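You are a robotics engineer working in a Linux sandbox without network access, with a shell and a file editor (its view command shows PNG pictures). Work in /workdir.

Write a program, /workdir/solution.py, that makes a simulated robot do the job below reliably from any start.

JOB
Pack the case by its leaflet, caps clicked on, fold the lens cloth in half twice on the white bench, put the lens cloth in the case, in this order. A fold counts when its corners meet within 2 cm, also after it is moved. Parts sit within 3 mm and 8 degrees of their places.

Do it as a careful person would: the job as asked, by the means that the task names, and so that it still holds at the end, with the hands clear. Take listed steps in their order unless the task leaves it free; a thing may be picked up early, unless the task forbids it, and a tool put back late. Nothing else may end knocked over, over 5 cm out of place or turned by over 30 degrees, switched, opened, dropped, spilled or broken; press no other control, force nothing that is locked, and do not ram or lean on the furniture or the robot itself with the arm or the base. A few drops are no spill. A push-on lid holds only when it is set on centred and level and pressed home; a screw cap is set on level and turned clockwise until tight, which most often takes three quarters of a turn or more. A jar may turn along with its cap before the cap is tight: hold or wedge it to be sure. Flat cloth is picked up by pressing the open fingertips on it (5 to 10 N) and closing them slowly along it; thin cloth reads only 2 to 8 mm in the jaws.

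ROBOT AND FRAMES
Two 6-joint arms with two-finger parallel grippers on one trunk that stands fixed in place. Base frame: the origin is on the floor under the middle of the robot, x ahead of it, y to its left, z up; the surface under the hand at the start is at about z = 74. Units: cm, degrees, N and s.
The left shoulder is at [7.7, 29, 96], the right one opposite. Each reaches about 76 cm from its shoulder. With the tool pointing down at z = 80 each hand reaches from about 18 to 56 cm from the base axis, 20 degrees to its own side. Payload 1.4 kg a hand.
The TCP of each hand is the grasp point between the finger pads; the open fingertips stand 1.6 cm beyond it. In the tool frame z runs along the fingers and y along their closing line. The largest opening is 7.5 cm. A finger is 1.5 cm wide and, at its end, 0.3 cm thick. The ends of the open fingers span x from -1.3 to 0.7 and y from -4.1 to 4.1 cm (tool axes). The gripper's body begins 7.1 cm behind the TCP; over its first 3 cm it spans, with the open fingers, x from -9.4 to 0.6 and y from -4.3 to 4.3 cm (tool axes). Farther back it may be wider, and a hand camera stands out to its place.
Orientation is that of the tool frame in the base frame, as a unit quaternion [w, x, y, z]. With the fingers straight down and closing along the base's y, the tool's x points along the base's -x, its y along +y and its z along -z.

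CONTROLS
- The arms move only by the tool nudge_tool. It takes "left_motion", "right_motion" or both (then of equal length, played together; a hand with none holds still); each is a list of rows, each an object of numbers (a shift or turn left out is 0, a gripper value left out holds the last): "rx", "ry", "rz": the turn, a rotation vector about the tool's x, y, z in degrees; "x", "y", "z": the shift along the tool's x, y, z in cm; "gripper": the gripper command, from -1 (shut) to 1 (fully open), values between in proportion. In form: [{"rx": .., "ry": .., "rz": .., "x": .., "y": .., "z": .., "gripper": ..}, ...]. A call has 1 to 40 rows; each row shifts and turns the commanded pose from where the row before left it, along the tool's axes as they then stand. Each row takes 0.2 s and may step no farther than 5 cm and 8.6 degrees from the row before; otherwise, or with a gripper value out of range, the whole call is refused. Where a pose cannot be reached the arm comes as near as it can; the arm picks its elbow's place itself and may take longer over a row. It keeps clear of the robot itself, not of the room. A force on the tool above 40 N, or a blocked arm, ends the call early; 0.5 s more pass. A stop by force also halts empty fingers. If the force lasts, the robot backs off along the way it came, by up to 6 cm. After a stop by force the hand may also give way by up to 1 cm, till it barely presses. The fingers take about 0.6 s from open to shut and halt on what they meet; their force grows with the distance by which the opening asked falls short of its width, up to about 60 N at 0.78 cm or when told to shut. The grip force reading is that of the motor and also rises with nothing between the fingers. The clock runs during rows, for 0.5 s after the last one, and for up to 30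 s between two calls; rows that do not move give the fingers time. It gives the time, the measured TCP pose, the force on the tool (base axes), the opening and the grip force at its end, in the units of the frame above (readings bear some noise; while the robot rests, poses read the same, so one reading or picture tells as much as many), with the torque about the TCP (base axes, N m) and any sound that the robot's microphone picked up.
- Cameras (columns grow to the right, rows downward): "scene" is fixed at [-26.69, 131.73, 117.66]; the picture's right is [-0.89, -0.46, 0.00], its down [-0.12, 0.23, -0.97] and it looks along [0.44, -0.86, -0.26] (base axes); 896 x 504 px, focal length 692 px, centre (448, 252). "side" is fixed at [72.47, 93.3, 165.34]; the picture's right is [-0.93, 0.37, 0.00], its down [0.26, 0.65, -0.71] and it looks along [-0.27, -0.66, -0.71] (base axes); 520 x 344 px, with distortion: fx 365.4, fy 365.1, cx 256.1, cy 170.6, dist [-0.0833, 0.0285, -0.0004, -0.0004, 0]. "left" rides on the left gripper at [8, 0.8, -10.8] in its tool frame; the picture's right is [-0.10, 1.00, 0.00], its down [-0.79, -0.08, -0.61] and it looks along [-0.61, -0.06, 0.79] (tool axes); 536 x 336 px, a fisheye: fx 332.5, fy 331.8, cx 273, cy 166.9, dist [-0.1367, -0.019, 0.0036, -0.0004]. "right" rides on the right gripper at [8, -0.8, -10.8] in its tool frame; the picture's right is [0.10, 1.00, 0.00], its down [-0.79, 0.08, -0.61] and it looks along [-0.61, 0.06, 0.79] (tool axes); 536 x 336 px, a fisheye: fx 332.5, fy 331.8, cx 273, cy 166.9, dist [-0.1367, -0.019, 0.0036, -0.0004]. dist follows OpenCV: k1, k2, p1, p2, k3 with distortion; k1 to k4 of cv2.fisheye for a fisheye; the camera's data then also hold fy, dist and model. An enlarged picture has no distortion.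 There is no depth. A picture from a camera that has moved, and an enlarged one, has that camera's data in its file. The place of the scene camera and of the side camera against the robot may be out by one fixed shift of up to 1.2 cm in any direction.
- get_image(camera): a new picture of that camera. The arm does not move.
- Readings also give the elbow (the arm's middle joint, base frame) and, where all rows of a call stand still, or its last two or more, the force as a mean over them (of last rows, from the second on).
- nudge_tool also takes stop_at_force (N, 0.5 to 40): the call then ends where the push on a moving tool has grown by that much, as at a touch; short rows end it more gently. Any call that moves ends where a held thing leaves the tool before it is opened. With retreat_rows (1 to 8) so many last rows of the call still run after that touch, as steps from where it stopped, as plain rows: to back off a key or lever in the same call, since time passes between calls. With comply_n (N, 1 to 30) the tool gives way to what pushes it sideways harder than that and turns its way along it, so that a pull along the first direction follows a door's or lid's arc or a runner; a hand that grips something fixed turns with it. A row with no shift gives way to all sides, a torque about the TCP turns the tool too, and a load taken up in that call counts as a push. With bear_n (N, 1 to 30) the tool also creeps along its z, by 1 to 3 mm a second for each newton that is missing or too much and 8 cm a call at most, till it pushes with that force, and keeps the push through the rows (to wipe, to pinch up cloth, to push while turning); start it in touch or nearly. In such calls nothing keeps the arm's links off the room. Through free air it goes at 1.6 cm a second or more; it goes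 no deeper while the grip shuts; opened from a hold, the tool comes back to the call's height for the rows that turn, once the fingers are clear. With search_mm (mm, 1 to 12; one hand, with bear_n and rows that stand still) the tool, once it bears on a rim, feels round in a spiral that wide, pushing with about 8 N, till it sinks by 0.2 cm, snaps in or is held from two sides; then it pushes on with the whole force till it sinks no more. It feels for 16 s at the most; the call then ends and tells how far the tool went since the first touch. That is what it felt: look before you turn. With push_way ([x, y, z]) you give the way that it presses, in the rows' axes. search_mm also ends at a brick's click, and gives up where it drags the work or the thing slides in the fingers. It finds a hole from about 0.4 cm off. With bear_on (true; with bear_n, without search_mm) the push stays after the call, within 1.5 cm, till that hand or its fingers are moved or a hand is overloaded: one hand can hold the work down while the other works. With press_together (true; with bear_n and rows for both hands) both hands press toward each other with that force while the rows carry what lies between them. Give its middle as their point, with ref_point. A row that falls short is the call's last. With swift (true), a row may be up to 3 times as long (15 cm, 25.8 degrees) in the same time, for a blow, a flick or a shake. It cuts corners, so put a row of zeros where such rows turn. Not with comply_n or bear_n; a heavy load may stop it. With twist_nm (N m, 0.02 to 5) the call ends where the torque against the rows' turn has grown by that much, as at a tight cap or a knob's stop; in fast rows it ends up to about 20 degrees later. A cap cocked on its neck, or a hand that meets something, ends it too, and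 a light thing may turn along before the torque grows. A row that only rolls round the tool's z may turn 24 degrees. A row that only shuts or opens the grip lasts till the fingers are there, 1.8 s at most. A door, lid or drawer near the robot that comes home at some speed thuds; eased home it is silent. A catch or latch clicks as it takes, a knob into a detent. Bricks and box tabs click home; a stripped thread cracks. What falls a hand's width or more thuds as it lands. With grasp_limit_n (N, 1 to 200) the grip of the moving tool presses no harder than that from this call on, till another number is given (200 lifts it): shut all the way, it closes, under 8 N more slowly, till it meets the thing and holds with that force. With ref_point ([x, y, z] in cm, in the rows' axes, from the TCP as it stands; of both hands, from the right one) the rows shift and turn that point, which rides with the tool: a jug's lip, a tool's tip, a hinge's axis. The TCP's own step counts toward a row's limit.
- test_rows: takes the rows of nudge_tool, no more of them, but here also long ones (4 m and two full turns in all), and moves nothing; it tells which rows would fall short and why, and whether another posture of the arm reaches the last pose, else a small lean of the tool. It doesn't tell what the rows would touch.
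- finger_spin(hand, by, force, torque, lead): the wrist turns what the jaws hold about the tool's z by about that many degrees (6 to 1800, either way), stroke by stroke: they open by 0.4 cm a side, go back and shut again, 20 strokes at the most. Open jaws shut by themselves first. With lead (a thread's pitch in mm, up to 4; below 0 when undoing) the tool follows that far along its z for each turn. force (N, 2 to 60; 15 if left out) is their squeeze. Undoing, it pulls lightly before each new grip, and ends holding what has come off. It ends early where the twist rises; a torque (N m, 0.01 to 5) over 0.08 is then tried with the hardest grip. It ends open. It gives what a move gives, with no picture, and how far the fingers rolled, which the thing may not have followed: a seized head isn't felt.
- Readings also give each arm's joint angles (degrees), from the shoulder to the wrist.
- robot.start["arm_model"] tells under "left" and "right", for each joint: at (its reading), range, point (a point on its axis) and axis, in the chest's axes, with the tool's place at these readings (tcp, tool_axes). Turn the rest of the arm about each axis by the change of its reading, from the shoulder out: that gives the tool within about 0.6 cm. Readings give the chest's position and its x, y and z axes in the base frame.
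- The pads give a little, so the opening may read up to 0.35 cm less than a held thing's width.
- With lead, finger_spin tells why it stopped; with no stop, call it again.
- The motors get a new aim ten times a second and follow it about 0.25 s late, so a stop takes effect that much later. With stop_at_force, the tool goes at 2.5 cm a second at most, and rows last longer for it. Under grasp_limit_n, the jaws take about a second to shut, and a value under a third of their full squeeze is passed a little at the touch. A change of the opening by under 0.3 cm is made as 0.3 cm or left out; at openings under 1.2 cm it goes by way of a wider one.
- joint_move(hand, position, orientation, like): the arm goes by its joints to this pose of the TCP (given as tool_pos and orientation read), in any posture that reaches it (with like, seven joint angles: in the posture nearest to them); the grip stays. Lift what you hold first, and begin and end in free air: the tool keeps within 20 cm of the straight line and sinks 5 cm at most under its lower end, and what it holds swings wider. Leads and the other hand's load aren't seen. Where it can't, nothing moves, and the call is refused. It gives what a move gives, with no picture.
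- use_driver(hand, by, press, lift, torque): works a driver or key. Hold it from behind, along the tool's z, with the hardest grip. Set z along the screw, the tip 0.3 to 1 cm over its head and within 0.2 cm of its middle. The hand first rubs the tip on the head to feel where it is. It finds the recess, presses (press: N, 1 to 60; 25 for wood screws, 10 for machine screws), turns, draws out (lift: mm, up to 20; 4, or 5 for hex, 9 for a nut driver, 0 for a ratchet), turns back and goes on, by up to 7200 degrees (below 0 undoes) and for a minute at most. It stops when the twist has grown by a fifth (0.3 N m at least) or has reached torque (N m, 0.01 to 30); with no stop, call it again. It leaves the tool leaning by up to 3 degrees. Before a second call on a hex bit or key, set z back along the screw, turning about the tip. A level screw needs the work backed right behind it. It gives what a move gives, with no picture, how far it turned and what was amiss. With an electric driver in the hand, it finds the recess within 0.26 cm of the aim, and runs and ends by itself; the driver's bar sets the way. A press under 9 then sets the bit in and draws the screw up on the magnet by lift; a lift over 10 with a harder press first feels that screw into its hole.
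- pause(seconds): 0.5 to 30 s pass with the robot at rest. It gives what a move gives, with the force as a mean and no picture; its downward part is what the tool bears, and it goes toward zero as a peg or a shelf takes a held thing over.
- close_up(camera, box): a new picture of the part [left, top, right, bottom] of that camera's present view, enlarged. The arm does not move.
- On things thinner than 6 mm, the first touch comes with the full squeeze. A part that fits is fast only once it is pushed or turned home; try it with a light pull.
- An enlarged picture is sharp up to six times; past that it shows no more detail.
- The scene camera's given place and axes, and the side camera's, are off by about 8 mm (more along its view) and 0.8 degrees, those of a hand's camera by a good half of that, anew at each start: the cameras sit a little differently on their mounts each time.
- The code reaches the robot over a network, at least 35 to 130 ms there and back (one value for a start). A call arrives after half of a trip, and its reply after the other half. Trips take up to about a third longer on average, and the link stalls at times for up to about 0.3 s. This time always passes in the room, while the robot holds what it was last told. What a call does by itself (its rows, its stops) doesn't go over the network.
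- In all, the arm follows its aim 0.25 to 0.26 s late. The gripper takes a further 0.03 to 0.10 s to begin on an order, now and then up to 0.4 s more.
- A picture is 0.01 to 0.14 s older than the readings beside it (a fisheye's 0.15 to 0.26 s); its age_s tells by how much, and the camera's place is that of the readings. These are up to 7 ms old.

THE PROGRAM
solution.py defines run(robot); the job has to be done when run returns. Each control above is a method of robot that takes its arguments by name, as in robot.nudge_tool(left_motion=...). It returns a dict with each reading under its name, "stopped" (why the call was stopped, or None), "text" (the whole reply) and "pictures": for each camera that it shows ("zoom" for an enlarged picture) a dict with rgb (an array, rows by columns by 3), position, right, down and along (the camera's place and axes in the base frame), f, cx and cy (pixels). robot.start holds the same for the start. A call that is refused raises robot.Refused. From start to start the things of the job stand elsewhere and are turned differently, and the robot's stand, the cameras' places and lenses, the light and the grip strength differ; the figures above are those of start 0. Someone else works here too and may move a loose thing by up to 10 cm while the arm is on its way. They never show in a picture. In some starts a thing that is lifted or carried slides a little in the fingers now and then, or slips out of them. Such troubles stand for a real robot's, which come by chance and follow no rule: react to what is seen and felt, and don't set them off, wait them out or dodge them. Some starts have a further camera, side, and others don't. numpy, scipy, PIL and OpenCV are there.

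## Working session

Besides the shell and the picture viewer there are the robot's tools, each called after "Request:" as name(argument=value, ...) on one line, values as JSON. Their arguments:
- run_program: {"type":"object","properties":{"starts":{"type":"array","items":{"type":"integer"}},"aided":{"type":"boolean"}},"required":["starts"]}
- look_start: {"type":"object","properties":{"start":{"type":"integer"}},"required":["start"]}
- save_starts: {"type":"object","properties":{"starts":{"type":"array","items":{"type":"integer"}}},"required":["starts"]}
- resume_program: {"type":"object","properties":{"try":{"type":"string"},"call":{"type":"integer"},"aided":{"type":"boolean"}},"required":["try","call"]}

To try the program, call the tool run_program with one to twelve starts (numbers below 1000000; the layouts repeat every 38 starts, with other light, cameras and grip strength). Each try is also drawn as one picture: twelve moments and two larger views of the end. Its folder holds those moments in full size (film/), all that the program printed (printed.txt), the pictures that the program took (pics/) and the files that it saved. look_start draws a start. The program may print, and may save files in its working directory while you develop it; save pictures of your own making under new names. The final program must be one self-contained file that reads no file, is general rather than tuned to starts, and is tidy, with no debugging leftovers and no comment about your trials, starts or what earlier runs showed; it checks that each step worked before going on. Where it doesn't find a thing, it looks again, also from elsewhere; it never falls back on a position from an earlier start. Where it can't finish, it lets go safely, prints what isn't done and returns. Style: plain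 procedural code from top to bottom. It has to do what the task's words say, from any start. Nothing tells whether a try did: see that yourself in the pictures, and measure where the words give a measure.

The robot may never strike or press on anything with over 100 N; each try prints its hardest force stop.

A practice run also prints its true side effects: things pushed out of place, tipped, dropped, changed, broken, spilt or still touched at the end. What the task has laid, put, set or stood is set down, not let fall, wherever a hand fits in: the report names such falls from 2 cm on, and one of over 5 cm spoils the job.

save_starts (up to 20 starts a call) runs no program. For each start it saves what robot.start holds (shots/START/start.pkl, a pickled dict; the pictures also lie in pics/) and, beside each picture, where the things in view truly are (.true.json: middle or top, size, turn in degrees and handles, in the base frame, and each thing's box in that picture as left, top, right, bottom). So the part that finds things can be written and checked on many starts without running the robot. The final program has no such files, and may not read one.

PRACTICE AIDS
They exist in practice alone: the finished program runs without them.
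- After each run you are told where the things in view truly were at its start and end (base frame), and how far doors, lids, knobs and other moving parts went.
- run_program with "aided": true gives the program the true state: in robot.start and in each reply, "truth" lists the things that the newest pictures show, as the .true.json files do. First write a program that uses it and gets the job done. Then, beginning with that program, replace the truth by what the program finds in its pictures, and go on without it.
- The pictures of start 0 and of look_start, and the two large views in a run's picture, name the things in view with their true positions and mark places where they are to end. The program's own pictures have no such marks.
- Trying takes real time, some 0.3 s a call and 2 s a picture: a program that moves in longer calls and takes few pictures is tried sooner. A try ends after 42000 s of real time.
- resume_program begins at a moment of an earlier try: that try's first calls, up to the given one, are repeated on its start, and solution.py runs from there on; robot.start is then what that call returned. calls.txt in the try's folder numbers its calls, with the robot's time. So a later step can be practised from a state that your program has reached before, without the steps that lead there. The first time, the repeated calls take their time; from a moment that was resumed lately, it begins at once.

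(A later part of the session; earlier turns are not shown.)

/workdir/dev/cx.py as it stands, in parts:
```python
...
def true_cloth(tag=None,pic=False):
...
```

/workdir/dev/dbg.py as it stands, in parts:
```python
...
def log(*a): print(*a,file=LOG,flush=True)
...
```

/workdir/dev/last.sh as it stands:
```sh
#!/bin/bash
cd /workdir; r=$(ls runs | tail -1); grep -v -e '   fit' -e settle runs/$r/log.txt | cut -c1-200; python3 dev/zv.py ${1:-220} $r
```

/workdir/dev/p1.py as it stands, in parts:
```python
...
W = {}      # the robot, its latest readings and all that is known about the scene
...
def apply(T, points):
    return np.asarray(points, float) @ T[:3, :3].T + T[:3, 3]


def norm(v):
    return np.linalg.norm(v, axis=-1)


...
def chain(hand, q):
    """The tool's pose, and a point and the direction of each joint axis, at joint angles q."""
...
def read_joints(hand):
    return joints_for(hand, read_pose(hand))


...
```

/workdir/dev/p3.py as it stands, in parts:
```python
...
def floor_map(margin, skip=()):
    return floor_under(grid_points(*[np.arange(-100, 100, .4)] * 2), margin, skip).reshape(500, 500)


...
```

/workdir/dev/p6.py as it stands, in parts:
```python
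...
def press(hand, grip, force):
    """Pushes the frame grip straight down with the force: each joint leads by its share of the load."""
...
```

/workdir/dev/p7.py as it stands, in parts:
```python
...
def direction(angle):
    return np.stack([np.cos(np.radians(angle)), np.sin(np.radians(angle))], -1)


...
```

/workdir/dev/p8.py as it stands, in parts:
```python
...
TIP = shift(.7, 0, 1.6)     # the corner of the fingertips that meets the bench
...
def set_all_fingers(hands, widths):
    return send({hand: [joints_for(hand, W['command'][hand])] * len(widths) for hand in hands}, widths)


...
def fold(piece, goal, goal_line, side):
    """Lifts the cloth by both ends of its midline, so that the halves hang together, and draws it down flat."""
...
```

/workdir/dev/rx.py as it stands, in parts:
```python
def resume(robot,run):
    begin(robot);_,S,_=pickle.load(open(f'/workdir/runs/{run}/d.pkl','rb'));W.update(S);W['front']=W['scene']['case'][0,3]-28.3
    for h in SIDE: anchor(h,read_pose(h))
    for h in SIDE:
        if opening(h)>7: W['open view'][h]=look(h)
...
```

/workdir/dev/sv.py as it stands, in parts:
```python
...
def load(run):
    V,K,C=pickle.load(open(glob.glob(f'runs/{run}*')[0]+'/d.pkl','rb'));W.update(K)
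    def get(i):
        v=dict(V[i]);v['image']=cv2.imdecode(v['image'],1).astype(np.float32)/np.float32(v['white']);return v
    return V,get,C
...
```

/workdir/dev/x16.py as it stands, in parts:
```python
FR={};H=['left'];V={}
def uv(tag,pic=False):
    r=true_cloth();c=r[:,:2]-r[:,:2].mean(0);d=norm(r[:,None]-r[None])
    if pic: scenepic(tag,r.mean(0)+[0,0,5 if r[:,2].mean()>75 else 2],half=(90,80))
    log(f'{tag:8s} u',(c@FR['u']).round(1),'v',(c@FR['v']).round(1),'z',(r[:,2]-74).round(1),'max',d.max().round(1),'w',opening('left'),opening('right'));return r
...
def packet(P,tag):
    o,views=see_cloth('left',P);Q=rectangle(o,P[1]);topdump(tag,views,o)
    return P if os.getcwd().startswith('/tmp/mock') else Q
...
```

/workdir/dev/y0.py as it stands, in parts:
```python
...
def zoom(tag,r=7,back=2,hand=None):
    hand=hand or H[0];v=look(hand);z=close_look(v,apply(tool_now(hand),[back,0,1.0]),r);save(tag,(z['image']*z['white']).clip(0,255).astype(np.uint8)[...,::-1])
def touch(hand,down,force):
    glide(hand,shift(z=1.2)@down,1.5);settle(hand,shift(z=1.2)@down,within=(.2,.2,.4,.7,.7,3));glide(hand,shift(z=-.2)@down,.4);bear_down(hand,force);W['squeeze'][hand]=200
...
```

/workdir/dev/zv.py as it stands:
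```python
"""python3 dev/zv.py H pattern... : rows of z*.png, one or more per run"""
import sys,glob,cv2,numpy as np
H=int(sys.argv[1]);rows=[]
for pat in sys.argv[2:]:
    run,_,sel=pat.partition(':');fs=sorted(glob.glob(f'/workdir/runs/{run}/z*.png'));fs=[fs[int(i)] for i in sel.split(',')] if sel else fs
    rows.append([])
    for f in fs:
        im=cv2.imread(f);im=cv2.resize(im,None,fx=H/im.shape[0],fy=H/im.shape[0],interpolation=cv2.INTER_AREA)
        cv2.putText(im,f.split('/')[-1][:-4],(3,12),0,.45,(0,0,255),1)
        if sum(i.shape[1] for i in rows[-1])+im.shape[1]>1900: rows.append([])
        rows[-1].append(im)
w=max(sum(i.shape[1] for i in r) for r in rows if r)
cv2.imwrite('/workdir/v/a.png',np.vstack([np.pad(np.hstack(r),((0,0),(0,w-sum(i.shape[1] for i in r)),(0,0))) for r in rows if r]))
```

Request:
run_program(starts=[4,11,23,14,8,5], aided=true)

```text
start 4: the program ran to its end; ended at 146 s after 61 calls; force stops 0; side effects: ck cloth is still touched; picture: runs/037_start4/film.png
truly, at the start (base frame, cm): polish tin middle [31.2, -34.3, 75.6], turned -82.0 degrees; eye loupe middle [37.9, -22.4, 75.8], turned -93.0 degrees; lens brush middle [37.7, -28.2, 77.8], turned 51.0 degrees; dust blower middle [34.0, -43.2, 78.6], turned 106.0 degrees; swab tube middle [38.0, -8.8, 77.5], turned -84.0 degrees; lens cleaner middle [29.7, -26.4, 78.1], turned -116.0 degrees; cleaner cap middle [36.3, -3.0, 75.3], turned 171.0 degrees; swab cap middle [28.4, -4.0, 74.7], turned -64.0 degrees; polish cap middle [29.4, -19.3, 74.6], turned -78.0 degrees; lens cloth middle [47.6, 25.7, 74.0], its own corners [[33.2, 40.5, 74.1], [32.8, 12.4, 74.1], [61.1, 11.4, 74.1], [61.6, 39.5, 74.1]], 100% lying open; white bench top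 [59.0, -1.5, 74.0], turned -90.0 degrees; case top [53.0, -25.9, 74.5], turned -90.0 degrees; blue case middle [53.0, -19.5, 75.2], turned -90.0 degrees
truly, at the end (base frame, cm): polish tin middle [31.2, -34.3, 75.6], turned -82.0 degrees; eye loupe middle [37.9, -22.4, 75.8], turned -93.0 degrees; lens brush middle [37.7, -28.2, 77.8], turned 51.0 degrees; dust blower middle [34.0, -43.2, 78.6], turned 106.0 degrees; swab tube middle [38.0, -8.8, 77.5], turned -84.0 degrees; lens cleaner middle [29.7, -26.4, 78.1], turned -116.0 degrees; cleaner cap middle [36.3, -3.0, 75.3], turned 171.0 degrees; swab cap middle [28.4, -4.0, 74.7], turned -64.0 degrees; polish cap middle [29.4, -19.3, 74.6], turned -78.0 degrees; lens cloth middle [41.9, 25.8, 82.4], its own corners [[55.5, 31.9, 76.4], [29.8, 20.5, 75.1], [29.5, 19.9, 75.1], [55.1, 31.2, 77.0]], 12% lying open; white bench top [59.0, -1.5, 74.0], turned -90.0 degrees; case top [53.0, -25.9, 74.5], turned -90.0 degrees
FAILED rouble('the cloth slipped from the fingers')
<run_path>.Trouble: the cloth slipped from the fingers

start 11: the program ran to its end; ended at 124 s after 56 calls; force stops 0; side effects: ck cloth is still touched; picture: runs/037_start11/film.png
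truly, at the start (base frame, cm): polish tin middle [38.0, -22.0, 75.6], turned -149.0 degrees; eye loupe middle [39.4, -46.9, 75.8], turned -65.0 degrees; lens brush middle [28.4, -19.5, 77.8], turned 173.0 degrees; dust blower middle [30.0, -39.6, 78.6], turned -156.0 degrees; swab tube middle [38.0, -32.6, 77.5], turned -173.0 degrees; lens cleaner middle [34.2, -14.1, 78.1], turned 105.0 degrees; cleaner cap middle [33.0, -5.1, 75.3], turned 153.0 degrees; swab cap middle [38.8, -6.2, 74.7], turned -56.0 degrees; polish cap middle [29.2, -28.3, 74.6], turned 79.0 degrees; lens cloth middle [51.2, 20.3, 74.0], its own corners [[39.4, 37.3, 74.1], [34.4, 9.7, 74.1], [62.2, 4.1, 74.1], [67.3, 31.7, 74.1]], 100% lying open; white bench top [59.0, -6.5, 74.0], turned -90.0 degrees; case top [53.0, -30.9, 74.5], turned -90.0 degrees; blue case middle [53.0, -24.5, 75.2], turned -90.0 degrees
truly, at the end (base frame, cm): polish tin middle [38.0, -22.0, 75.6], turned -149.0 degrees; eye loupe middle [39.4, -46.9, 75.8], turned -65.0 degrees; lens brush middle [28.4, -19.5, 77.8], turned 173.0 degrees; dust blower middle [30.0, -39.6, 78.6], turned -156.0 degrees; swab tube middle [38.0, -32.6, 77.5], turned -173.0 degrees; lens cleaner middle [34.2, -14.1, 78.1], turned 105.0 degrees; cleaner cap middle [33.0, -5.1, 75.3], turned 153.0 degrees; swab cap middle [38.8, -6.2, 74.7], turned -56.0 degrees; polish cap middle [29.2, -28.3, 74.6], turned 79.0 degrees; lens cloth middle [51.2, 20.6, 74.1], its own corners [[40.8, 37.2, 74.1], [35.7, 9.5, 74.1], [62.2, 5.1, 74.1], [65.0, 33.0, 74.1]], 94% lying open; white bench top [59.0, -6.5, 74.0], turned -90.0 degrees; case top [53.0, -30.9, 74.5], turned -90.0 degrees; blue case middle [53.0, -24.5, 75.2], turned -90.0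 degrees; lamp hood middle [57.5, 73.0, 76.8], turned -90.0 degrees; lamp hood middle [47.5, 73.0, 76.8], turned -90.0 degrees; leaflet middle [78.4, -24.5, 87.3], turned -92.0 degrees
FAILED aise Trouble('the hands did not get the cloth')
<run_path>.Trouble: the hands did not get the cloth

start 23: the program ran to its end; ended at 232 s after 116 calls; force stops 0; side effects: none; picture: runs/037_start23/film.png
truly, at the start (base frame, cm): polish tin middle [35.1, -39.2, 75.6], turned 99.0 degrees; eye loupe middle [44.4, -17.0, 75.8], turned 0.0 degrees; lens brush middle [43.0, -9.6, 77.8], turned -24.0 degrees; dust blower middle [37.4, -20.7, 78.6], turned -95.0 degrees; swab tube middle [32.8, -27.6, 77.5], turned -59.0 degrees; lens cleaner middle [43.8, -31.3, 78.1], turned 73.0 degrees; cleaner cap middle [41.1, 3.3, 75.3], turned -56.0 degrees; swab cap middle [33.9, 7.1, 74.7], turned -25.0 degrees; polish cap middle [33.4, -12.1, 74.6], turned 20.0 degrees; lens cloth middle [51.1, 27.5, 74.0], its own corners [[40.8, 45.5, 74.1], [33.4, 18.4, 74.1], [60.6, 10.4, 74.1], [68.1, 37.5, 74.1]], 100% lying open; white bench top [64.0, 3.5, 74.0], turned -90.0 degrees; case top [58.0, -20.9, 74.5], turned -90.0 degrees; blue case middle [58.0, -14.5, 75.2], turned -90.0 degrees
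truly, at the end (base frame, cm): polish tin middle [35.1, -39.2, 75.6], turned 99.0 degrees; eye loupe middle [44.4, -17.0, 75.8], turned 0.0 degrees; lens brush middle [43.0, -9.6, 77.8], turned -24.0 degrees; dust blower middle [37.4, -20.7, 78.6], turned -95.0 degrees; swab tube middle [32.8, -27.6, 77.5], turned -59.0 degrees; lens cleaner middle [43.8, -31.3, 78.1], turned 73.0 degrees; cleaner cap middle [41.1, 3.3, 75.3], turned -56.0 degrees; swab cap middle [33.9, 7.1, 74.7], turned -25.0 degrees; polish cap middle [33.4, -12.1, 74.6], turned 20.0 degrees; lens cloth middle [44.4, 15.3, 74.9], its own corners [[40.9, 27.1, 74.1], [40.6, 27.1, 74.1], [37.5, 15.8, 74.1], [39.1, 6.1, 74.1]], 35% lying open; white bench top [64.0, 3.5, 74.0], turned -90.0 degrees; case top [58.0, -20.9, 74.5], turned -90.0 degrees; blue case middle [58.0, -14.5, 75.2], turned -90.0 degrees

start 14: the program ran to its end; ended at 229 s after 94 calls; force stops 0; side effects: none; picture: runs/037_start14/film.png
truly, at the start (base frame, cm): polish tin middle [41.4, -38.1, 75.6], turned -83.0 degrees; eye loupe middle [48.7, -14.3, 75.8], turned -99.0 degrees; lens brush middle [47.9, -7.1, 77.8], turned -152.0 degrees; dust blower middle [57.4, -45.2, 78.6], turned 39.0 degrees; swab tube middle [49.5, -30.1, 77.5], turned 164.0 degrees; lens cleaner middle [42.0, -27.0, 78.1], turned -85.0 degrees; cleaner cap middle [38.3, 5.8, 75.3], turned 114.0 degrees; swab cap middle [45.7, 2.6, 74.7], turned -108.0 degrees; polish cap middle [39.2, -13.2, 74.6], turned -110.0 degrees; lens cloth middle [58.0, 28.8, 74.0], its own corners [[45.1, 44.9, 74.1], [41.9, 17.0, 74.1], [70.0, 13.3, 74.1], [73.3, 41.2, 74.1]], 100% lying open; white bench top [69.0, 3.5, 74.0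], turned -90.0 degrees; case top [63.0, -20.9, 74.5], turned -90.0 degrees; blue case middle [63.0, -14.5, 75.2], turned -90.0 degrees
truly, at the end (base frame, cm): polish tin middle [41.4, -38.1, 75.6], turned -83.0 degrees; eye loupe middle [48.7, -14.3, 75.8], turned -99.0 degrees; lens brush middle [47.9, -7.1, 77.8], turned -152.0 degrees; dust blower middle [57.4, -45.2, 78.6], turned 39.0 degrees; swab tube middle [49.5, -30.1, 77.5], turned 164.0 degrees; lens cleaner middle [42.0, -27.0, 78.1], turned -85.0 degrees; cleaner cap middle [38.3, 5.8, 75.3], turned 114.0 degrees; swab cap middle [45.7, 2.6, 74.7], turned -108.0 degrees; polish cap middle [39.2, -13.2, 74.6], turned -110.0 degrees; lens cloth middle [50.7, 22.6, 74.2], its own corners [[65.8, 28.5, 74.2], [37.8, 30.2, 74.1], [37.0, 29.8, 74.1], [65.1, 28.6, 74.1]], 54% lying open; white bench top [69.0, 3.5, 74.0], turned -90.0 degrees; case top [63.0, -20.9, 74.5], turned -90.0 degrees
FAILED is no free way for the %s hand' % hand)
<run_path>.Trouble: there is no free way for the right hand

start 8: the program ran to its end; ended at 180 s after 76 calls; force stops 0; side effects: ck cloth is still touched; picture: runs/037_start8/film.png
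truly, at the start (base frame, cm): polish tin middle [41.1, -10.8, 75.6], turned -3.0 degrees; eye loupe middle [34.8, -17.7, 75.8], turned 104.0 degrees; lens brush middle [42.3, -1.6, 77.8], turned 65.0 degrees; dust blower middle [47.3, -39.2, 78.6], turned 63.0 degrees; swab tube middle [33.3, -25.3, 77.5], turned -130.0 degrees; lens cleaner middle [42.4, -24.7, 78.1], turned -38.0 degrees; cleaner cap middle [41.7, 9.1, 75.3], turned -91.0 degrees; swab cap middle [32.6, 3.0, 74.7], turned 162.0 degrees; polish cap middle [43.9, -18.2, 74.6], turned 85.0 degrees; lens cloth middle [54.9, 33.3, 74.0], its own corners [[37.9, 45.0, 74.1], [43.1, 17.3, 74.1], [71.0, 22.0, 74.1], [65.9, 49.7, 74.1]], 100% lying open; white bench top [64.0, 8.5, 74.0], turned -90.0 degrees; case top [58.0, -15.9, 74.5], turned -90.0 degrees; blue case middle [58.0, -9.5, 75.2], turned -90.0 degrees
truly, at the end (base frame, cm): polish tin middle [41.1, -10.8, 75.6], turned -3.0 degrees; eye loupe middle [34.8, -17.7, 75.8], turned 104.0 degrees; lens brush middle [42.3, -1.6, 77.8], turned 65.0 degrees; dust blower middle [47.3, -39.2, 78.6], turned 63.0 degrees; swab tube middle [33.3, -25.3, 77.5], turned -130.0 degrees; lens cleaner middle [42.4, -24.7, 78.1], turned -38.0 degrees; cleaner cap middle [41.7, 9.1, 75.3], turned -91.0 degrees; swab cap middle [32.6, 3.0, 74.7], turned 162.0 degrees; polish cap middle [43.9, -18.2, 74.6], turned 85.0 degrees; lens cloth middle [45.1, 34.5, 82.7], its own corners [[59.0, 39.3, 76.3], [32.0, 32.2, 76.3], [32.0, 30.3, 75.6], [58.6, 39.0, 76.3]], 11% lying open; white bench top [64.0, 8.5, 74.0], turned -90.0 degrees; case top [58.0, -15.9, 74.5], turned -90.0 degrees
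FAILED rouble('the cloth slipped from the fingers')
<run_path>.Trouble: the cloth slipped from the fingers

start 5: the program ran to its end; ended at 185 s after 92 calls; force stops 0; side effects: none; picture: runs/037_start5/film.png
truly, at the start (base frame, cm): polish tin middle [38.4, -30.8, 75.6], turned 38.0 degrees; eye loupe middle [37.1, -14.2, 75.8], turned -1.0 degrees; lens brush middle [30.1, -13.9, 77.8], turned -83.0 degrees; dust blower middle [44.8, -44.4, 78.6], turned 178.0 degrees; swab tube middle [28.4, -23.6, 77.5], turned 72.0 degrees; lens cleaner middle [37.7, -4.5, 78.1], turned 145.0 degrees; cleaner cap middle [31.8, 7.7, 75.3], turned 27.0 degrees; swab cap middle [33.0, 2.2, 74.7], turned 22.0 degrees; polish cap middle [36.9, -22.5, 74.6], turned -29.0 degrees; lens cloth middle [47.9, 27.9, 74.0], its own corners [[32.5, 41.6, 74.1], [34.2, 13.5, 74.1], [62.5, 14.7, 74.1], [60.8, 42.8, 74.1]], 100% lying open; white bench top [59.0, 3.5, 74.0], turned -90.0 degrees; case top [53.0, -20.9, 74.5], turned -90.0 degrees; blue case middle [53.0, -14.5, 75.2], turned -90.0 degrees
truly, at the end (base frame, cm): polish tin middle [38.4, -30.8, 75.6], turned 38.0 degrees; eye loupe middle [37.1, -14.2, 75.8], turned -1.0 degrees; lens brush middle [30.1, -13.9, 77.8], turned -83.0 degrees; dust blower middle [44.8, -44.4, 78.6], turned 178.0 degrees; swab tube middle [28.4, -23.6, 77.5], turned 72.0 degrees; lens cleaner middle [37.7, -4.5, 78.1], turned 145.0 degrees; cleaner cap middle [31.8, 7.7, 75.3], turned 27.0 degrees; swab cap middle [33.0, 2.2, 74.7], turned 22.0 degrees; polish cap middle [36.9, -22.5, 74.6], turned -29.0 degrees; lens cloth middle [45.9, 23.4, 74.2], its own corners [[59.8, 32.0, 74.2], [31.7, 28.9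, 74.1], [31.2, 28.3, 74.1], [59.2, 31.2, 74.1]], 54% lying open; white bench top [59.0, 3.5, 74.0], turned -90.0 degrees; case top [53.0, -20.9, 74.5], turned -90.0 degrees; leaflet middle [76.2, -0.9, 87.3], turned -96.0 degrees; blue case middle [53.0, -14.5, 75.2], turned -90.0 degrees
FAILED line 54, in _answer
Refused: it found no way there; nothing moved
```

```bash
cd /workdir; for r in runs/037_*; do echo $r; grep -v -e '   fit' -e settle $r/log.txt | cut -c1-170; done; python3 dev/zv.py 200 $(cd runs; ls -d 037_*)
```

```text
runs/037_start11
VAR {'e': 1.8, 'o': 1.2, 'de': 0, 'do': 0, 'side': 1}
fold [45.75  7.35] 15 1 [ 0. 35.  0.] [ 0. 15.  0.]
Traceback (most recent call last):
  File "solution.py", line 1731, in run
    P=fold(P,*plan_strip(P,1),1);Q=packet(P,'strip');dump();log('call',len(CALLS))
  File "solution.py", line 1527, in fold
    raise Trouble('the hands did not get the cloth')
<run_path>.Trouble: the hands did not get the cloth

runs/037_start14
VAR {'e': 1.8, 'o': 1.2, 'de': 0, 'do': 0, 'side': -1}
fold [50.75 13.24] 0 1 [ 0. 35.  0.] [ 0. 15.  0.]
   ! 71 None left hand out of reach, approached as far as the arm can: row 4 (row 4: the arm would meet the other arm; short by 0.6 cm and 2.0 degrees) the right forearm 
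   ! 74 None left hand out of reach, approached as far as the arm can: row 1 (row 1: the arm would meet the other arm; short by 1.1 cm and 1.0 degrees)
   ! 77 None left hand out of reach, approached as far as the arm can: row 4 (row 4: the arm would meet the other arm; short by 1.1 cm and 1.0 degrees)
   ! 81 None right hand out of reach, approached as far as the arm can: row 3 (row 3: the arm would meet the other arm; short by 0.7 cm and 0.0 degrees)
strip rect [50.72 22.95] [87.46 13.85 28.58] 4
call 92
strip    u [ 14.4 -13.7 -14.4  13.7] v [-0.1  0.3 -0.1 -0.1] z [0.2 0.1 0.1 0.1] max 28.8 w 7.48 3.57
Traceback (most recent call last):
  File "solution.py", line 1734, in run
    P=fold(Q,middle-sd*6*direction(line+90),line,sd);packet(P,'packet');true_cloth('end')
  File "solution.py", line 1523, in fold
    downs[hand] = aim(hand, place, yaw, leans[hand], 4.2, edges)
                  ~~~^^^^^^^^^^^^^^^^^^^^^^^^^^^^^^^^^^^^^^^^^^^
  File "solution.py", line 1418, in aim
    travel(hand, shift(z=7) @ down, width)
    ~~~~~~^^^^^^^^^^^^^^^^^^^^^^^^^^^^^^^^
  File "solution.py", line 681, in travel
    raise Trouble('there is no free way for the %s hand' % hand)
<run_path>.Trouble: there is no free way for the right hand

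runs/037_start23
VAR {'e': 2.4, 'o': 1.2, 'de': 0, 'do': 0, 'side': 1}
fold [45.25 13.25] 0 1 [ 0. 35.  0.] [ 0. 15.  0.]
   ! 60 None the right forearm leant on something, up to 6 N
   ! 61 None the right forearm leant on something, up to 7 N
strip rect [45.02 18.75] [87.78 14.1  28.09] 2
call 71
strip    u [-14.4  13.8  14.4 -13.8] v [ 0.1  0.3  0.  -0.4] z [0.2 0.1 0.1 0.1] max 28.7 w 7.48 3.57
   aim left u 0.9 v -2.1
   aim right u 0.4 v -12.2
fold [51.01 18.52] 87.77603912353516 1 [ 0. 35.  0.] [ 0. 35.  0.]
pinched  u [-12.4  12.2  13.7 -13.5] v [ 0.7  0.2 -0.3 -0.6] z [0.1 0.1 0.1 0.1] max 27.2 w 0.17 0.17
step0    u [-0.1 -0.2  6.2 -6. ] v [ 6.4  5.  -4.3 -7.1] z [2.9 2.9 0.1 0.1] max 15.0 w 0.17 0.17
step19   u [ 2.7  3.1 -2.3 -3.6] v [  8.2   6.6  -2.2 -12.7] z [2.4 2.4 0.1 0.1] max 22.0 w 0.17 0.17
step0    u [-1.  -0.8  1.9 -0.1] v [  8.    8.1  -3.3 -12.9] z [0.1 0.1 0.1 0.1] max 21.1 w 0.17 0.17
rel      u [-1.1 -0.8  1.9 -0.1] v [  8.1   8.1  -3.3 -12.9] z [0.1 0.1 0.1 0.1] max 21.1 w 3.57 3.57
packet rect [44.09 15.19] [80.54 21.37 15.16] 4
end [[40.9, 27.1, 74.1], [40.6, 27.1, 74.1], [37.5, 15.8, 74.1], [39.1, 6.1, 74.1]] open 0.35 top 77.4 gaps [21.1  0.3 11.7  9.8]
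runs/037_start4
VAR {'e': 1.2, 'o': 1.2, 'de': 0, 'do': 0, 'side': 1}
fold [45.02  7.27] 15 1 [ 0. 35.  0.] [ 0. 15.  0.]
   ! 59 stopped in row 23 (left hand): the arm was blocked (arm near the other arm); the commanded pose is now the measured one stopped in row 23 (left hand): the arm was
Traceback (most recent call last):
  File "solution.py", line 1731, in run
    P=fold(P,*plan_strip(P,1),1);Q=packet(P,'strip');dump();log('call',len(CALLS))
  File "solution.py", line 1533, in fold
    raise Trouble('the cloth slipped from the fingers')
<run_path>.Trouble: the cloth slipped from the fingers

runs/037_start5
VAR {'e': 2.4, 'o': 2.0, 'de': 0, 'do': 0, 'side': -1}
fold [46.5  15.17] 0 1 [ 0. 25.  0.] [ 0. 15.  0.]
   ! 75 None left hand out of reach, approached as far as the arm can: row 24 (row 24: the arm would meet the other arm; short by 0.4 cm and 3.0 degrees)
   ! 78 None left hand out of reach, approached as far as the arm can: row 2 (row 2: the arm would meet the other arm; short by 1.4 cm and 4.0 degrees)
   ! 81 None left hand out of reach, approached as far as the arm can: row 4 (row 4: the arm would meet the other arm; short by 1.4 cm and 2.0 degrees) right hand out of 
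   ! 84 None left hand out of reach, approached as far as the arm can: row 1 (row 1: the arm would meet the other arm; short by 1.9 cm and 1.0 degrees)
   ! 87 None left hand out of reach, approached as far as the arm can: row 10 (row 10: the arm would meet the other arm; short by 0.7 cm and 1.0 degrees)
   ! 91 None right hand out of reach, approached as far as the arm can: row 1 (row 1: the arm would meet the other arm; short by 1.3 cm and 1.0 degrees)
Traceback (most recent call last):
  File "solution.py", line 1731, in run
    P=fold(P,*plan_strip(P,1),1);Q=packet(P,'strip');dump();log('call',len(CALLS))
  File "solution.py", line 1535, in fold
    unpinch(SIDE, 3.5, 0)
    ~~~~~~~^^^^^^^^^^^^^^
  File "solution.py", line 1460, in unpinch
    follow({hand: path_to(tool_now(hand), shift(z=6) @ tool_now(hand), 1.5, least=6)[:6] for hand in hands})
    ~~~~~~^^^^^^^^^^^^^^^^^^^^^^^^^^^^^^^^^^^^^^^^^^^^^^^^^^^^^^^^^^^^^^^^^^^^^^^^^^^^^^^^^^^^^^^^^^^^^^^^^^
  File "solution.py", line 512, in follow
    return send(angles, None if width is None else [width] * len(poses), **how)
  File "solution.py", line 476, in send
    anchor(hand, read_pose(hand))
    ~~~~~~^^^^^^^^^^^^^^^^^^^^^^^
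  File "solution.py", line 501, in anchor
    call('joint_move', hand=hand, position=command[:3, 3].tolist(),
    ~~~~^^^^^^^^^^^^^^^^^^^^^^^^^^^^^^^^^^^^^^^^^^^^^^^^^^^^^^^^^^^
  File "solution.py", line 1634, in call
    r=_call(tool_name,**a);CALLS.append({k:v for k,v in r.items() if k not in('pictures','truth')})
  File "solution.py", line 441, in call
    W['reply'] = getattr(W['robot'], tool_name)(**arguments)
                 ~~~~~~~~~~~~~~~~~~~~~~~~~~~~~~^^^^^^^^^^^^^
Refused: it found no way there; nothing moved

runs/037_start8
VAR {'e': 1.2, 'o': 2.0, 'de': 0, 'do': 0, 'side': -1}
fold [45.25 17.18] 0 1 [ 0. 35.  0.] [ 0. 15.  0.]
   ! 74 stopped in row 25 (left hand): the arm was blocked (arm near the other arm); the commanded pose is now the measured one stopped in row 25 (left hand): the arm was
Traceback (most recent call last):
  File "solution.py", line 1731, in run
    P=fold(P,*plan_strip(P,1),1);Q=packet(P,'strip');dump();log('call',len(CALLS))
  File "solution.py", line 1533, in fold
    raise Trouble('the cloth slipped from the fingers')
<run_path>.Trouble: the cloth slipped from the fingers
```

View /workdir/v/a.png

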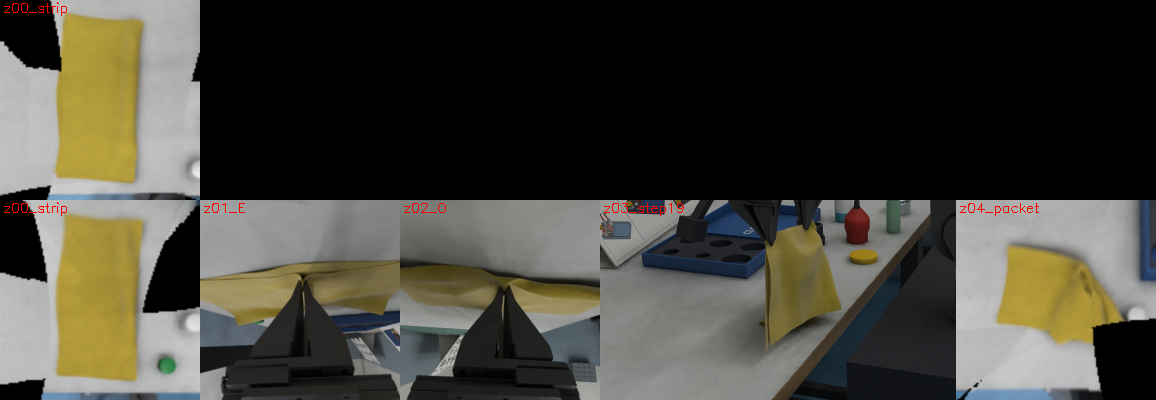

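```bash
cd /workdir/dev; sed -n 64,74p ../runs/037_start23/calls.txt; sed -n '1,/^def run/p' x16.py | head -n -1 > y1.py; cat > x17.py <<'E'
def run(robot):
    resume(robot,'037_start23');h='left';W['floor']=floor_map(1.5);W['active']=h
    try:
        V.update(e=.6,o=1.2,de=-.3,do=0);sd=1
        middle,line,width,length=Q=(np.array([45.02,18.75]),87.8,14.1,28.1)
        FR.update(u=sd*direction(line+90),v=direction(line));uv('strip')
        P=fold(Q,middle-sd*6*direction(line+90),line,sd);packet(P,'packet');true_cloth('end')
    except Exception: log(traceback.format_exc());print('FAILED',traceback.format_exc()[-100:])
_pinch=pinch
def pinch(downs,width,force):
    for hand,down in downs.items(): touch(hand,down,force)
    zoom('touch',6,0,'left');uv('touch')
    set_all_fingers(downs,np.arange(width,2.5,-.35));zoom('half',6,0,'left')
    set_all_fingers(downs,np.r_[np.arange(2.3,1.2,-.35),0,0])
    for hand in downs: press(hand,TIP,0)
    return min(map(opening,downs))
E
./mk.sh p1.py p2.py p3.py p4.py p5.py p6.py p7.py p8.py dbg.py cx.py rx.py y0.py y1.py x17.py
```

```text
64 135.7 s nudge_tool
65 138.7 s nudge_tool
66 140.5 s nudge_tool
67 147.1 s nudge_tool
68 152.0 s nudge_tool
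69 152.1 s get_image
70 160.6 s nudge_tool
71 160.8 s get_image
72 161.0 s get_image
73 165.4 s nudge_tool
74 172.4 s nudge_tool
```

Request:
resume_program(try="037_start23", call=70, aided=true)

```text
start 23: the program ran to its end; ended at 247 s after 55 calls; force stops 0; side effects: none; picture: runs/038_start23/film.png
truly, at the start (base frame, cm): polish tin middle [35.1, -39.2, 75.6], turned 99.0 degrees; eye loupe middle [44.4, -17.0, 75.8], turned 0.0 degrees; lens brush middle [43.0, -9.6, 77.8], turned -24.0 degrees; dust blower middle [37.4, -20.7, 78.6], turned -95.0 degrees; swab tube middle [32.8, -27.6, 77.5], turned -59.0 degrees; lens cleaner middle [43.8, -31.3, 78.1], turned 73.0 degrees; cleaner cap middle [41.1, 3.3, 75.3], turned -56.0 degrees; swab cap middle [33.9, 7.1, 74.7], turned -25.0 degrees; polish cap middle [33.4, -12.1, 74.6], turned 20.0 degrees; lens cloth middle [51.1, 27.5, 74.0], its own corners [[40.8, 45.5, 74.1], [33.4, 18.4, 74.1], [60.6, 10.4, 74.1], [68.1, 37.5, 74.1]], 100% lying open; white bench top [64.0, 3.5, 74.0], turned -90.0 degrees; case top [58.0, -20.9, 74.5], turned -90.0 degrees; blue case middle [58.0, -14.5, 75.2], turned -90.0 degrees
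truly, at the end (base frame, cm): polish tin middle [35.1, -39.2, 75.6], turned 99.0 degrees; eye loupe middle [44.4, -17.0, 75.8], turned 0.0 degrees; lens brush middle [43.0, -9.6, 77.8], turned -24.0 degrees; dust blower middle [37.4, -20.7, 78.6], turned -95.0 degrees; swab tube middle [32.8, -27.6, 77.5], turned -59.0 degrees; lens cleaner middle [43.8, -31.3, 78.1], turned 73.0 degrees; cleaner cap middle [41.1, 3.3, 75.3], turned -56.0 degrees; swab cap middle [33.9, 7.1, 74.7], turned -25.0 degrees; polish cap middle [33.4, -12.1, 74.6], turned 20.0 degrees; lens cloth middle [46.5, 18.7, 74.4], its own corners [[41.0, 25.8, 74.1], [39.8, 25.9, 74.3], [39.2, 26.0, 74.1], [41.4, 25.4, 74.1]], 28% lying open; white bench top [64.0, 3.5, 74.0], turned -90.0 degrees; case top [58.0, -20.9, 74.5], turned -90.0 degrees; blue case middle [58.0, -14.5, 75.2], turned -90.0 degrees
```

```bash
cd /workdir; dev/last.sh 420
```

```text
strip    u [-14.4  13.8  14.4 -13.8] v [ 0.1  0.3  0.  -0.4] z [0.2 0.1 0.1 0.1] max 28.7 w 7.48 3.57
   aim left u 0.6 v -0.3
   aim right u 0.4 v -12.2
fold [51.02 18.52] 87.8 1 [ 0. 35.  0.] [ 0. 35.  0.]
touch    u [-14.4  13.7  14.3 -13.7] v [ 0.1  0.1 -0.  -0.2] z [0.2 0.1 0.1 0.1] max 28.7 w 4.18 4.18
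pinched  u [-12.4  11.8  12.  -11.3] v [ 0.1 -0.4 -0.   0.4] z [0.2 0.2 0.1 0.1] max 24.4 w 0.25 0.17
step0    u [-2.5  1.   1.3  0.2] v [ 0.5 -0.3 -0.3  0. ] z [4.2 4.3 3.  4.7] max 4.0 w 0.23 0.17
step19   u [-2.7  1.2  1.6 -0.1] v [ 0.7 -0.4 -0.4  0.2] z [3.6 3.6 2.4 4. ] max 4.6 w 0.23 0.17
step0    u [-0.7  0.5  1.1 -1. ] v [ 0.1  0.1  0.2 -0.3] z [0.1 0.3 0.1 0.1] max 2.2 w 0.23 0.17
rel      u [-0.6  0.6  1.2 -1.1] v [ 0.   0.1  0.2 -0.3] z [0.1 0.3 0.1 0.1] max 2.3 w 3.34 3.57
packet rect [45.13 18.24] [88.7  13.32 14.66] 4
end [[41.0, 25.8, 74.1], [39.8, 25.9, 74.3], [39.2, 26.0, 74.1], [41.4, 25.4, 74.1]] open 0.28 top 76.5 gaps [0.6 1.2 0.6 2.3]
```

View /workdir/v/a.png

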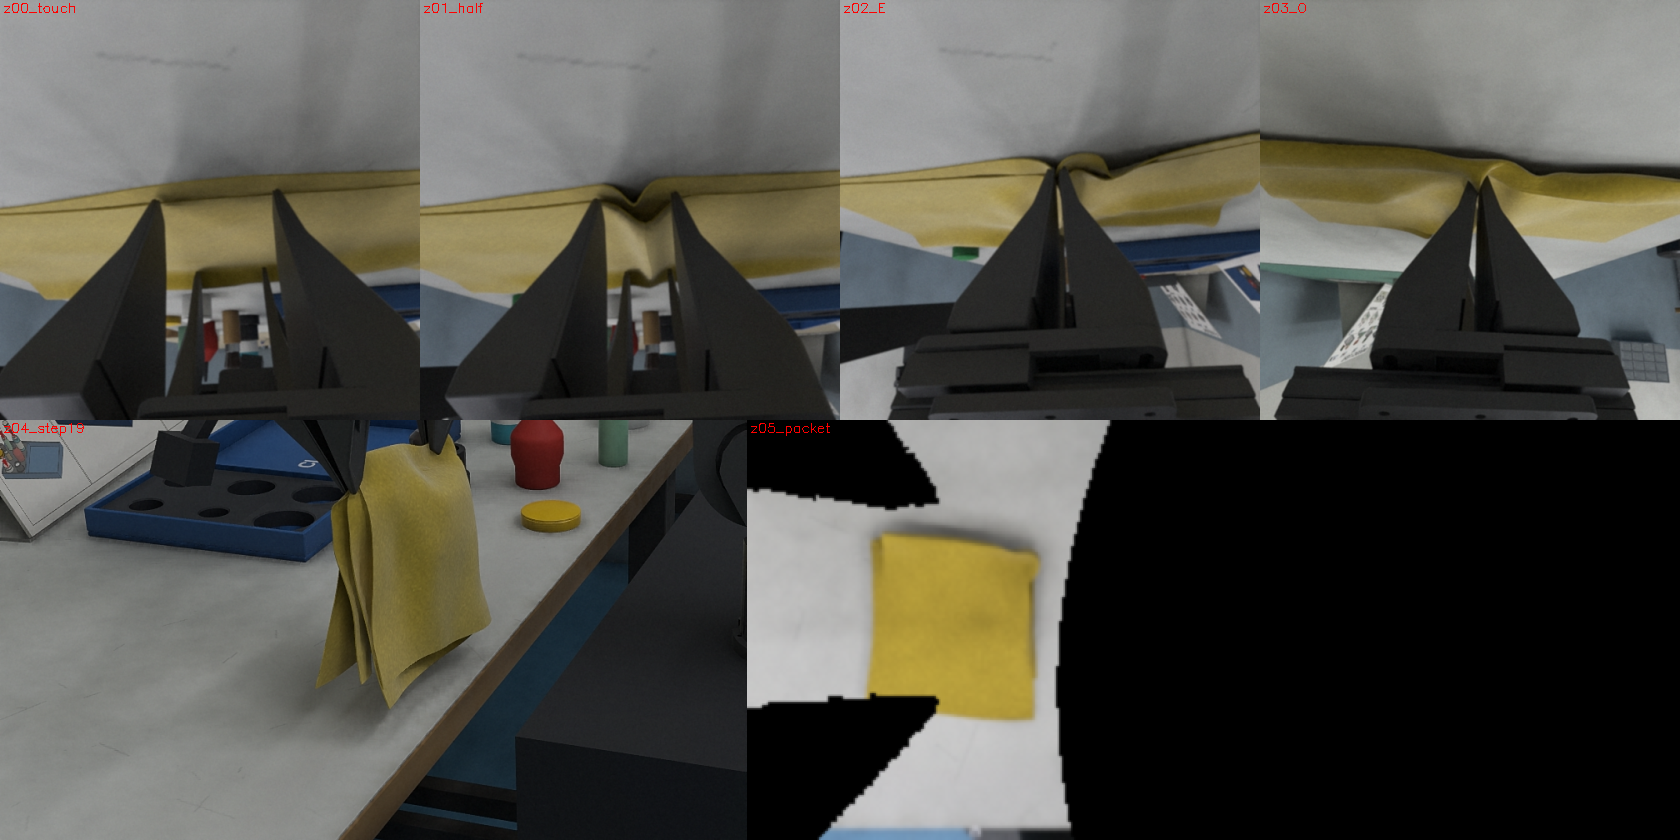

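```bash
cd /workdir/dev; cat > t51.py <<'E'
from t50 import *
import pickle
def arm(hand,q):
    T,p,_=chain(hand,q);k=np.linspace(0,1,8)[:,None]
    return np.vstack([p[1]+k*(p[2]-p[1]),p[2]+k*(p[3]-p[2]),p[3]+k[::3]*(p[4]-p[3]),apply(T,[[-4.4,0,-13],[-4.4,0,-10],[8,0,-11.5]])])
for run in ('037_start14','037_start23','037_start4','037_start5','037_start8','038_start23'):
    try: V,S,C=pickle.load(open(f'runs/{run}/d.pkl','rb'))
    except Exception as e: print(run,e);continue
    print(run)
    for i,r in enumerate(C):
        if r is None: continue
        W['reply']=r;A,B=arm('left',read_joints('left')),arm('right',read_joints('right'));d=norm(A[:,None]-B[None]);a,b=np.unravel_index(d.argmin(),d.shape)
        t=r['text'];flag='MEET' if 'other arm' in t else 'LEANT' if 'leant' in t else ''
        if d.min()<15 or flag: print(' ',i+1,round(d.min(),1),a,b,flag,np.array(r['left_tool_pos']),np.array(r['right_tool_pos']),B[15],B[8])
E
python3 t51.py | cut -c1-170
```

```text
037_start14
  69 15.0 2 21  [62.  32.2 91.8] [38.2 31.2 90.5] [ 29.2  14.3 105.9] [ 17.6  -7.9 109.1]
  70 14.8 21 20  [62.2 27.5 88.7] [38.1 27.4 87.7] [ 29.5  14.4 106.7] [ 17.7  -7.8 108.9]
  71 12.9 6 17 MEET [62.6 25.8 87.8] [38.1 25.2 86.2] [ 27.9  16.3 106.4] [ 17.1  -6.5 107. ]
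  72 13.0 6 17  [62.6 25.9 87.9] [38.1 25.2 86.3] [ 27.9  16.3 106.4] [ 17.1  -6.5 107. ]
  73 13.0 6 17  [62.6 25.9 87.9] [38.3 25.3 86.3] [ 28.   16.2 106.4] [ 17.2  -6.5 107. ]
  74 14.0 6 17 MEET [62.5 25.7 87.8] [38.1 24.4 85.1] [ 28.4  15.7 105.7] [ 17.3  -6.9 107.5]
  75 14.0 6 17  [62.5 25.8 87.9] [38.1 24.4 85.1] [ 28.4  15.7 105.7] [ 17.4  -6.9 107.5]
  76 14.0 6 17  [62.5 25.8 87.9] [38.  24.4 85. ] [ 28.4  15.7 105.6] [ 17.3  -6.9 107.5]
  77 14.7 9 17 MEET [62.9 22.2 84.7] [38.2 20.9 83. ] [ 30.1  12.5 104.5] [ 18.   -8.9 110.1]
  78 14.8 9 17  [62.9 22.2 84.8] [38.2 20.9 83. ] [ 30.1  12.5 104.5] [ 18.   -8.9 110.2]
  79 14.8 9 17  [62.9 22.3 84.8] [38.1 20.9 83. ] [ 30.1  12.5 104.5] [ 18.   -8.9 110.2]
  80 14.8 9 17  [62.9 22.3 84.8] [38.1 20.9 83. ] [ 30.1  12.5 104.5] [ 18.   -8.9 110.2]
  81 14.1 9 17 MEET [63.1 22.3 88. ] [38.  20.7 84.7] [ 30.   12.6 106.4] [ 17.8  -9.1 110.5]
  82 14.1 9 17  [63.1 22.3 88. ] [38.  20.7 84.7] [ 30.   12.6 106.4] [ 17.8  -9.1 110.5]
  83 14.2 9 17  [63.1 22.3 88. ] [37.9 20.7 84.6] [ 30.   12.6 106.3] [ 17.8  -9.1 110.6]
037_start23
  60 13.0 1 21 LEANT [58.3 33.3 91.4] [34.1 30.6 89.1] [ 25.4  17.  107.6] [ 15.8  -6.3 107.7]
  61 13.1 5 17 LEANT [58.3 28.7 88.3] [34.  26.8 86.5] [ 25.1  17.4 107.1] [ 15.7  -6.  107.3]
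  62 13.0 21 20  [58.  22.6 85.4] [33.3 21.6 83.8] [ 29.3  15.1 107.2] [ 17.7  -7.3 107.9]
  63 12.8 21 20  [57.8 17.9 81.8] [33.3 17.5 80.8] [ 29.1  10.8 104. ] [ 17.3 -10.  112. ]
  64 12.1 10 15  [57.8 13.3 77.9] [33.  13.5 76.9] [ 29.7  12.3 101.2] [ 18.   -8.5 109.6]
  65 12.0 10 15  [58.3 13.1 77.9] [33.1 13.2 76.8] [ 29.8  12.3 101. ] [ 18.1  -8.4 109.4]
  66 10.5 10 15  [58.1 13.2 83.3] [32.9 12.9 82.1] [ 29.8  12.3 106.4] [ 17.7  -9.3 111. ]
037_start4
  59 14.2 5 18 MEET [52.6 31.4 91. ] [28.8 21.4 90.9] [ 21.9  13.7 112.9] [ 13.3 -10.  114. ]
  60 14.2 5 18  [52.6 31.4 91. ] [28.8 21.4 90.8] [ 21.9  13.7 112.9] [ 13.3 -10.  114. ]
  61 14.2 5 18  [52.6 31.4 91. ] [28.8 21.4 90.8] [ 21.9  13.7 112.9] [ 13.3 -10.  114. ]
037_start5
  61 14.8 21 20  [42.2 36.6 83. ] [42.6 11.7 83.3] [ 40.5   6.4 107.1] [ 23.2 -11.9 109. ]
  68 14.8 21 20  [41.6 36.6 76.6] [42.5 11.6 76.2] [ 40.3   6.3 100. ] [ 23.7 -11.2 107.4]
  69 14.9 21 20  [41.5 36.5 75.6] [42.5 11.6 76.2] [ 40.3   6.3 100. ] [ 23.7 -11.2 107.4]
  70 14.9 21 20  [41.5 36.5 75.5] [42.5 11.6 76.2] [ 40.3   6.3 100. ] [ 23.7 -11.2 107.4]
  71 14.9 21 20  [41.5 36.5 75.5] [42.4 11.6 76.2] [ 40.3   6.3 100. ] [ 23.7 -11.2 107.3]
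  72 14.9 21 20  [41.5 36.5 75.5] [42.4 11.7 76.5] [ 40.4   6.3 100.2] [ 23.7 -11.2 107.4]
  73 15.0 21 20  [41.5 36.5 75.6] [42.4 11.7 76.5] [ 40.4   6.3 100.2] [ 23.7 -11.2 107.4]
  75 13.6 2 21 MEET [56.7 36.1 90.4] [32.9 27.6 90.9] [ 26.9  14.7 110.9] [ 16.2  -8.2 110.4]
  76 13.6 2 21  [56.7 36.1 90.4] [32.9 27.6 90.8] [ 26.9  14.7 110.8] [ 16.2  -8.2 110.4]
  77 13.7 2 21  [56.7 36.1 90.4] [33.  27.6 90.8] [ 27.   14.7 110.8] [ 16.3  -8.1 110.4]
  78 13.6 2 21 MEET [57.  35.3 89.9] [32.6 27.9 88.6] [ 26.3  14.6 108.2] [ 15.9  -8.3 110.8]
  79 13.6 2 21  [57.  35.4 89.9] [32.6 27.9 88.6] [ 26.3  14.5 108.2] [ 15.9  -8.3 110.8]
  80 13.8 2 21  [57.  35.4 89.9] [32.7 27.8 88.4] [ 26.4  14.5 108.1] [ 16.   -8.3 110.8]
  81 13.3 5 18 MEET [57.6 32.4 88.1] [32.4 26.8 87.3] [ 25.7  15.9 108.2] [ 15.8  -7.3 109.4]
  82 13.4 5 18  [57.6 32.4 88.2] [32.4 26.8 87.3] [ 25.7  15.9 108.2] [ 15.8  -7.3 109.4]
  83 13.4 5 18  [57.6 32.4 88.2] [32.5 26.7 87.4] [ 25.8  15.8 108.3] [ 15.8  -7.3 109.4]
  84 13.7 5 18 MEET [57.6 32.4 88.2] [32.5 26.3 86.7] [ 25.7  15.7 107.7] [ 15.7  -7.4 109.7]
  85 13.7 5 18  [57.6 32.5 88.2] [32.5 26.3 86.7] [ 25.7  15.7 107.7] [ 15.7  -7.4 109.6]
  86 13.8 5 18  [57.6 32.5 88.2] [32.6 26.3 86.6] [ 25.8  15.7 107.6] [ 15.8  -7.4 109.6]
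  87 11.3 5 15 MEET [58.6 21.8 80.5] [32.5 19.6 80.8] [ 25.4  16.1 103.8] [ 15.8  -6.7 108.5]
  88 11.3 5 15  [58.5 21.8 80.5] [32.5 19.6 80.8] [ 25.4  16.1 103.8] [ 15.8  -6.7 108.5]
  89 11.4 5 15  [58.5 21.9 80.5] [32.6 19.6 80.8] [ 25.5  16.1 103.7] [ 15.8  -6.8 108.5]
  90 11.4 5 15  [58.5 21.8 80.5] [32.6 19.6 80.8] [ 25.5  16.  103.7] [ 15.9  -6.8 108.5]
  91 11.4 5 15 MEET [58.3 21.9 81. ] [32.6 19.5 80.8] [ 25.5  16.1 103.9] [ 15.9  -6.7 108.5]
037_start8
  74 13.7 2 21 MEET [56.6 38.7 90. ] [33.7 29.3 90.1] [ 25.5  16.2 109. ] [ 15.7  -7.  109.1]
  75 13.7 2 21  [56.6 38.7 90. ] [33.8 29.3 90.1] [ 25.5  16.2 109. ] [ 15.7  -7.  109.1]
  76 13.8 2 21  [56.6 38.7 90. ] [33.8 29.3 90.1] [ 25.5  16.2 109. ] [ 15.7  -7.  109.1]
038_start23 [Errno 2] No such file or directory: 'runs/038_start23/d.pkl'
```

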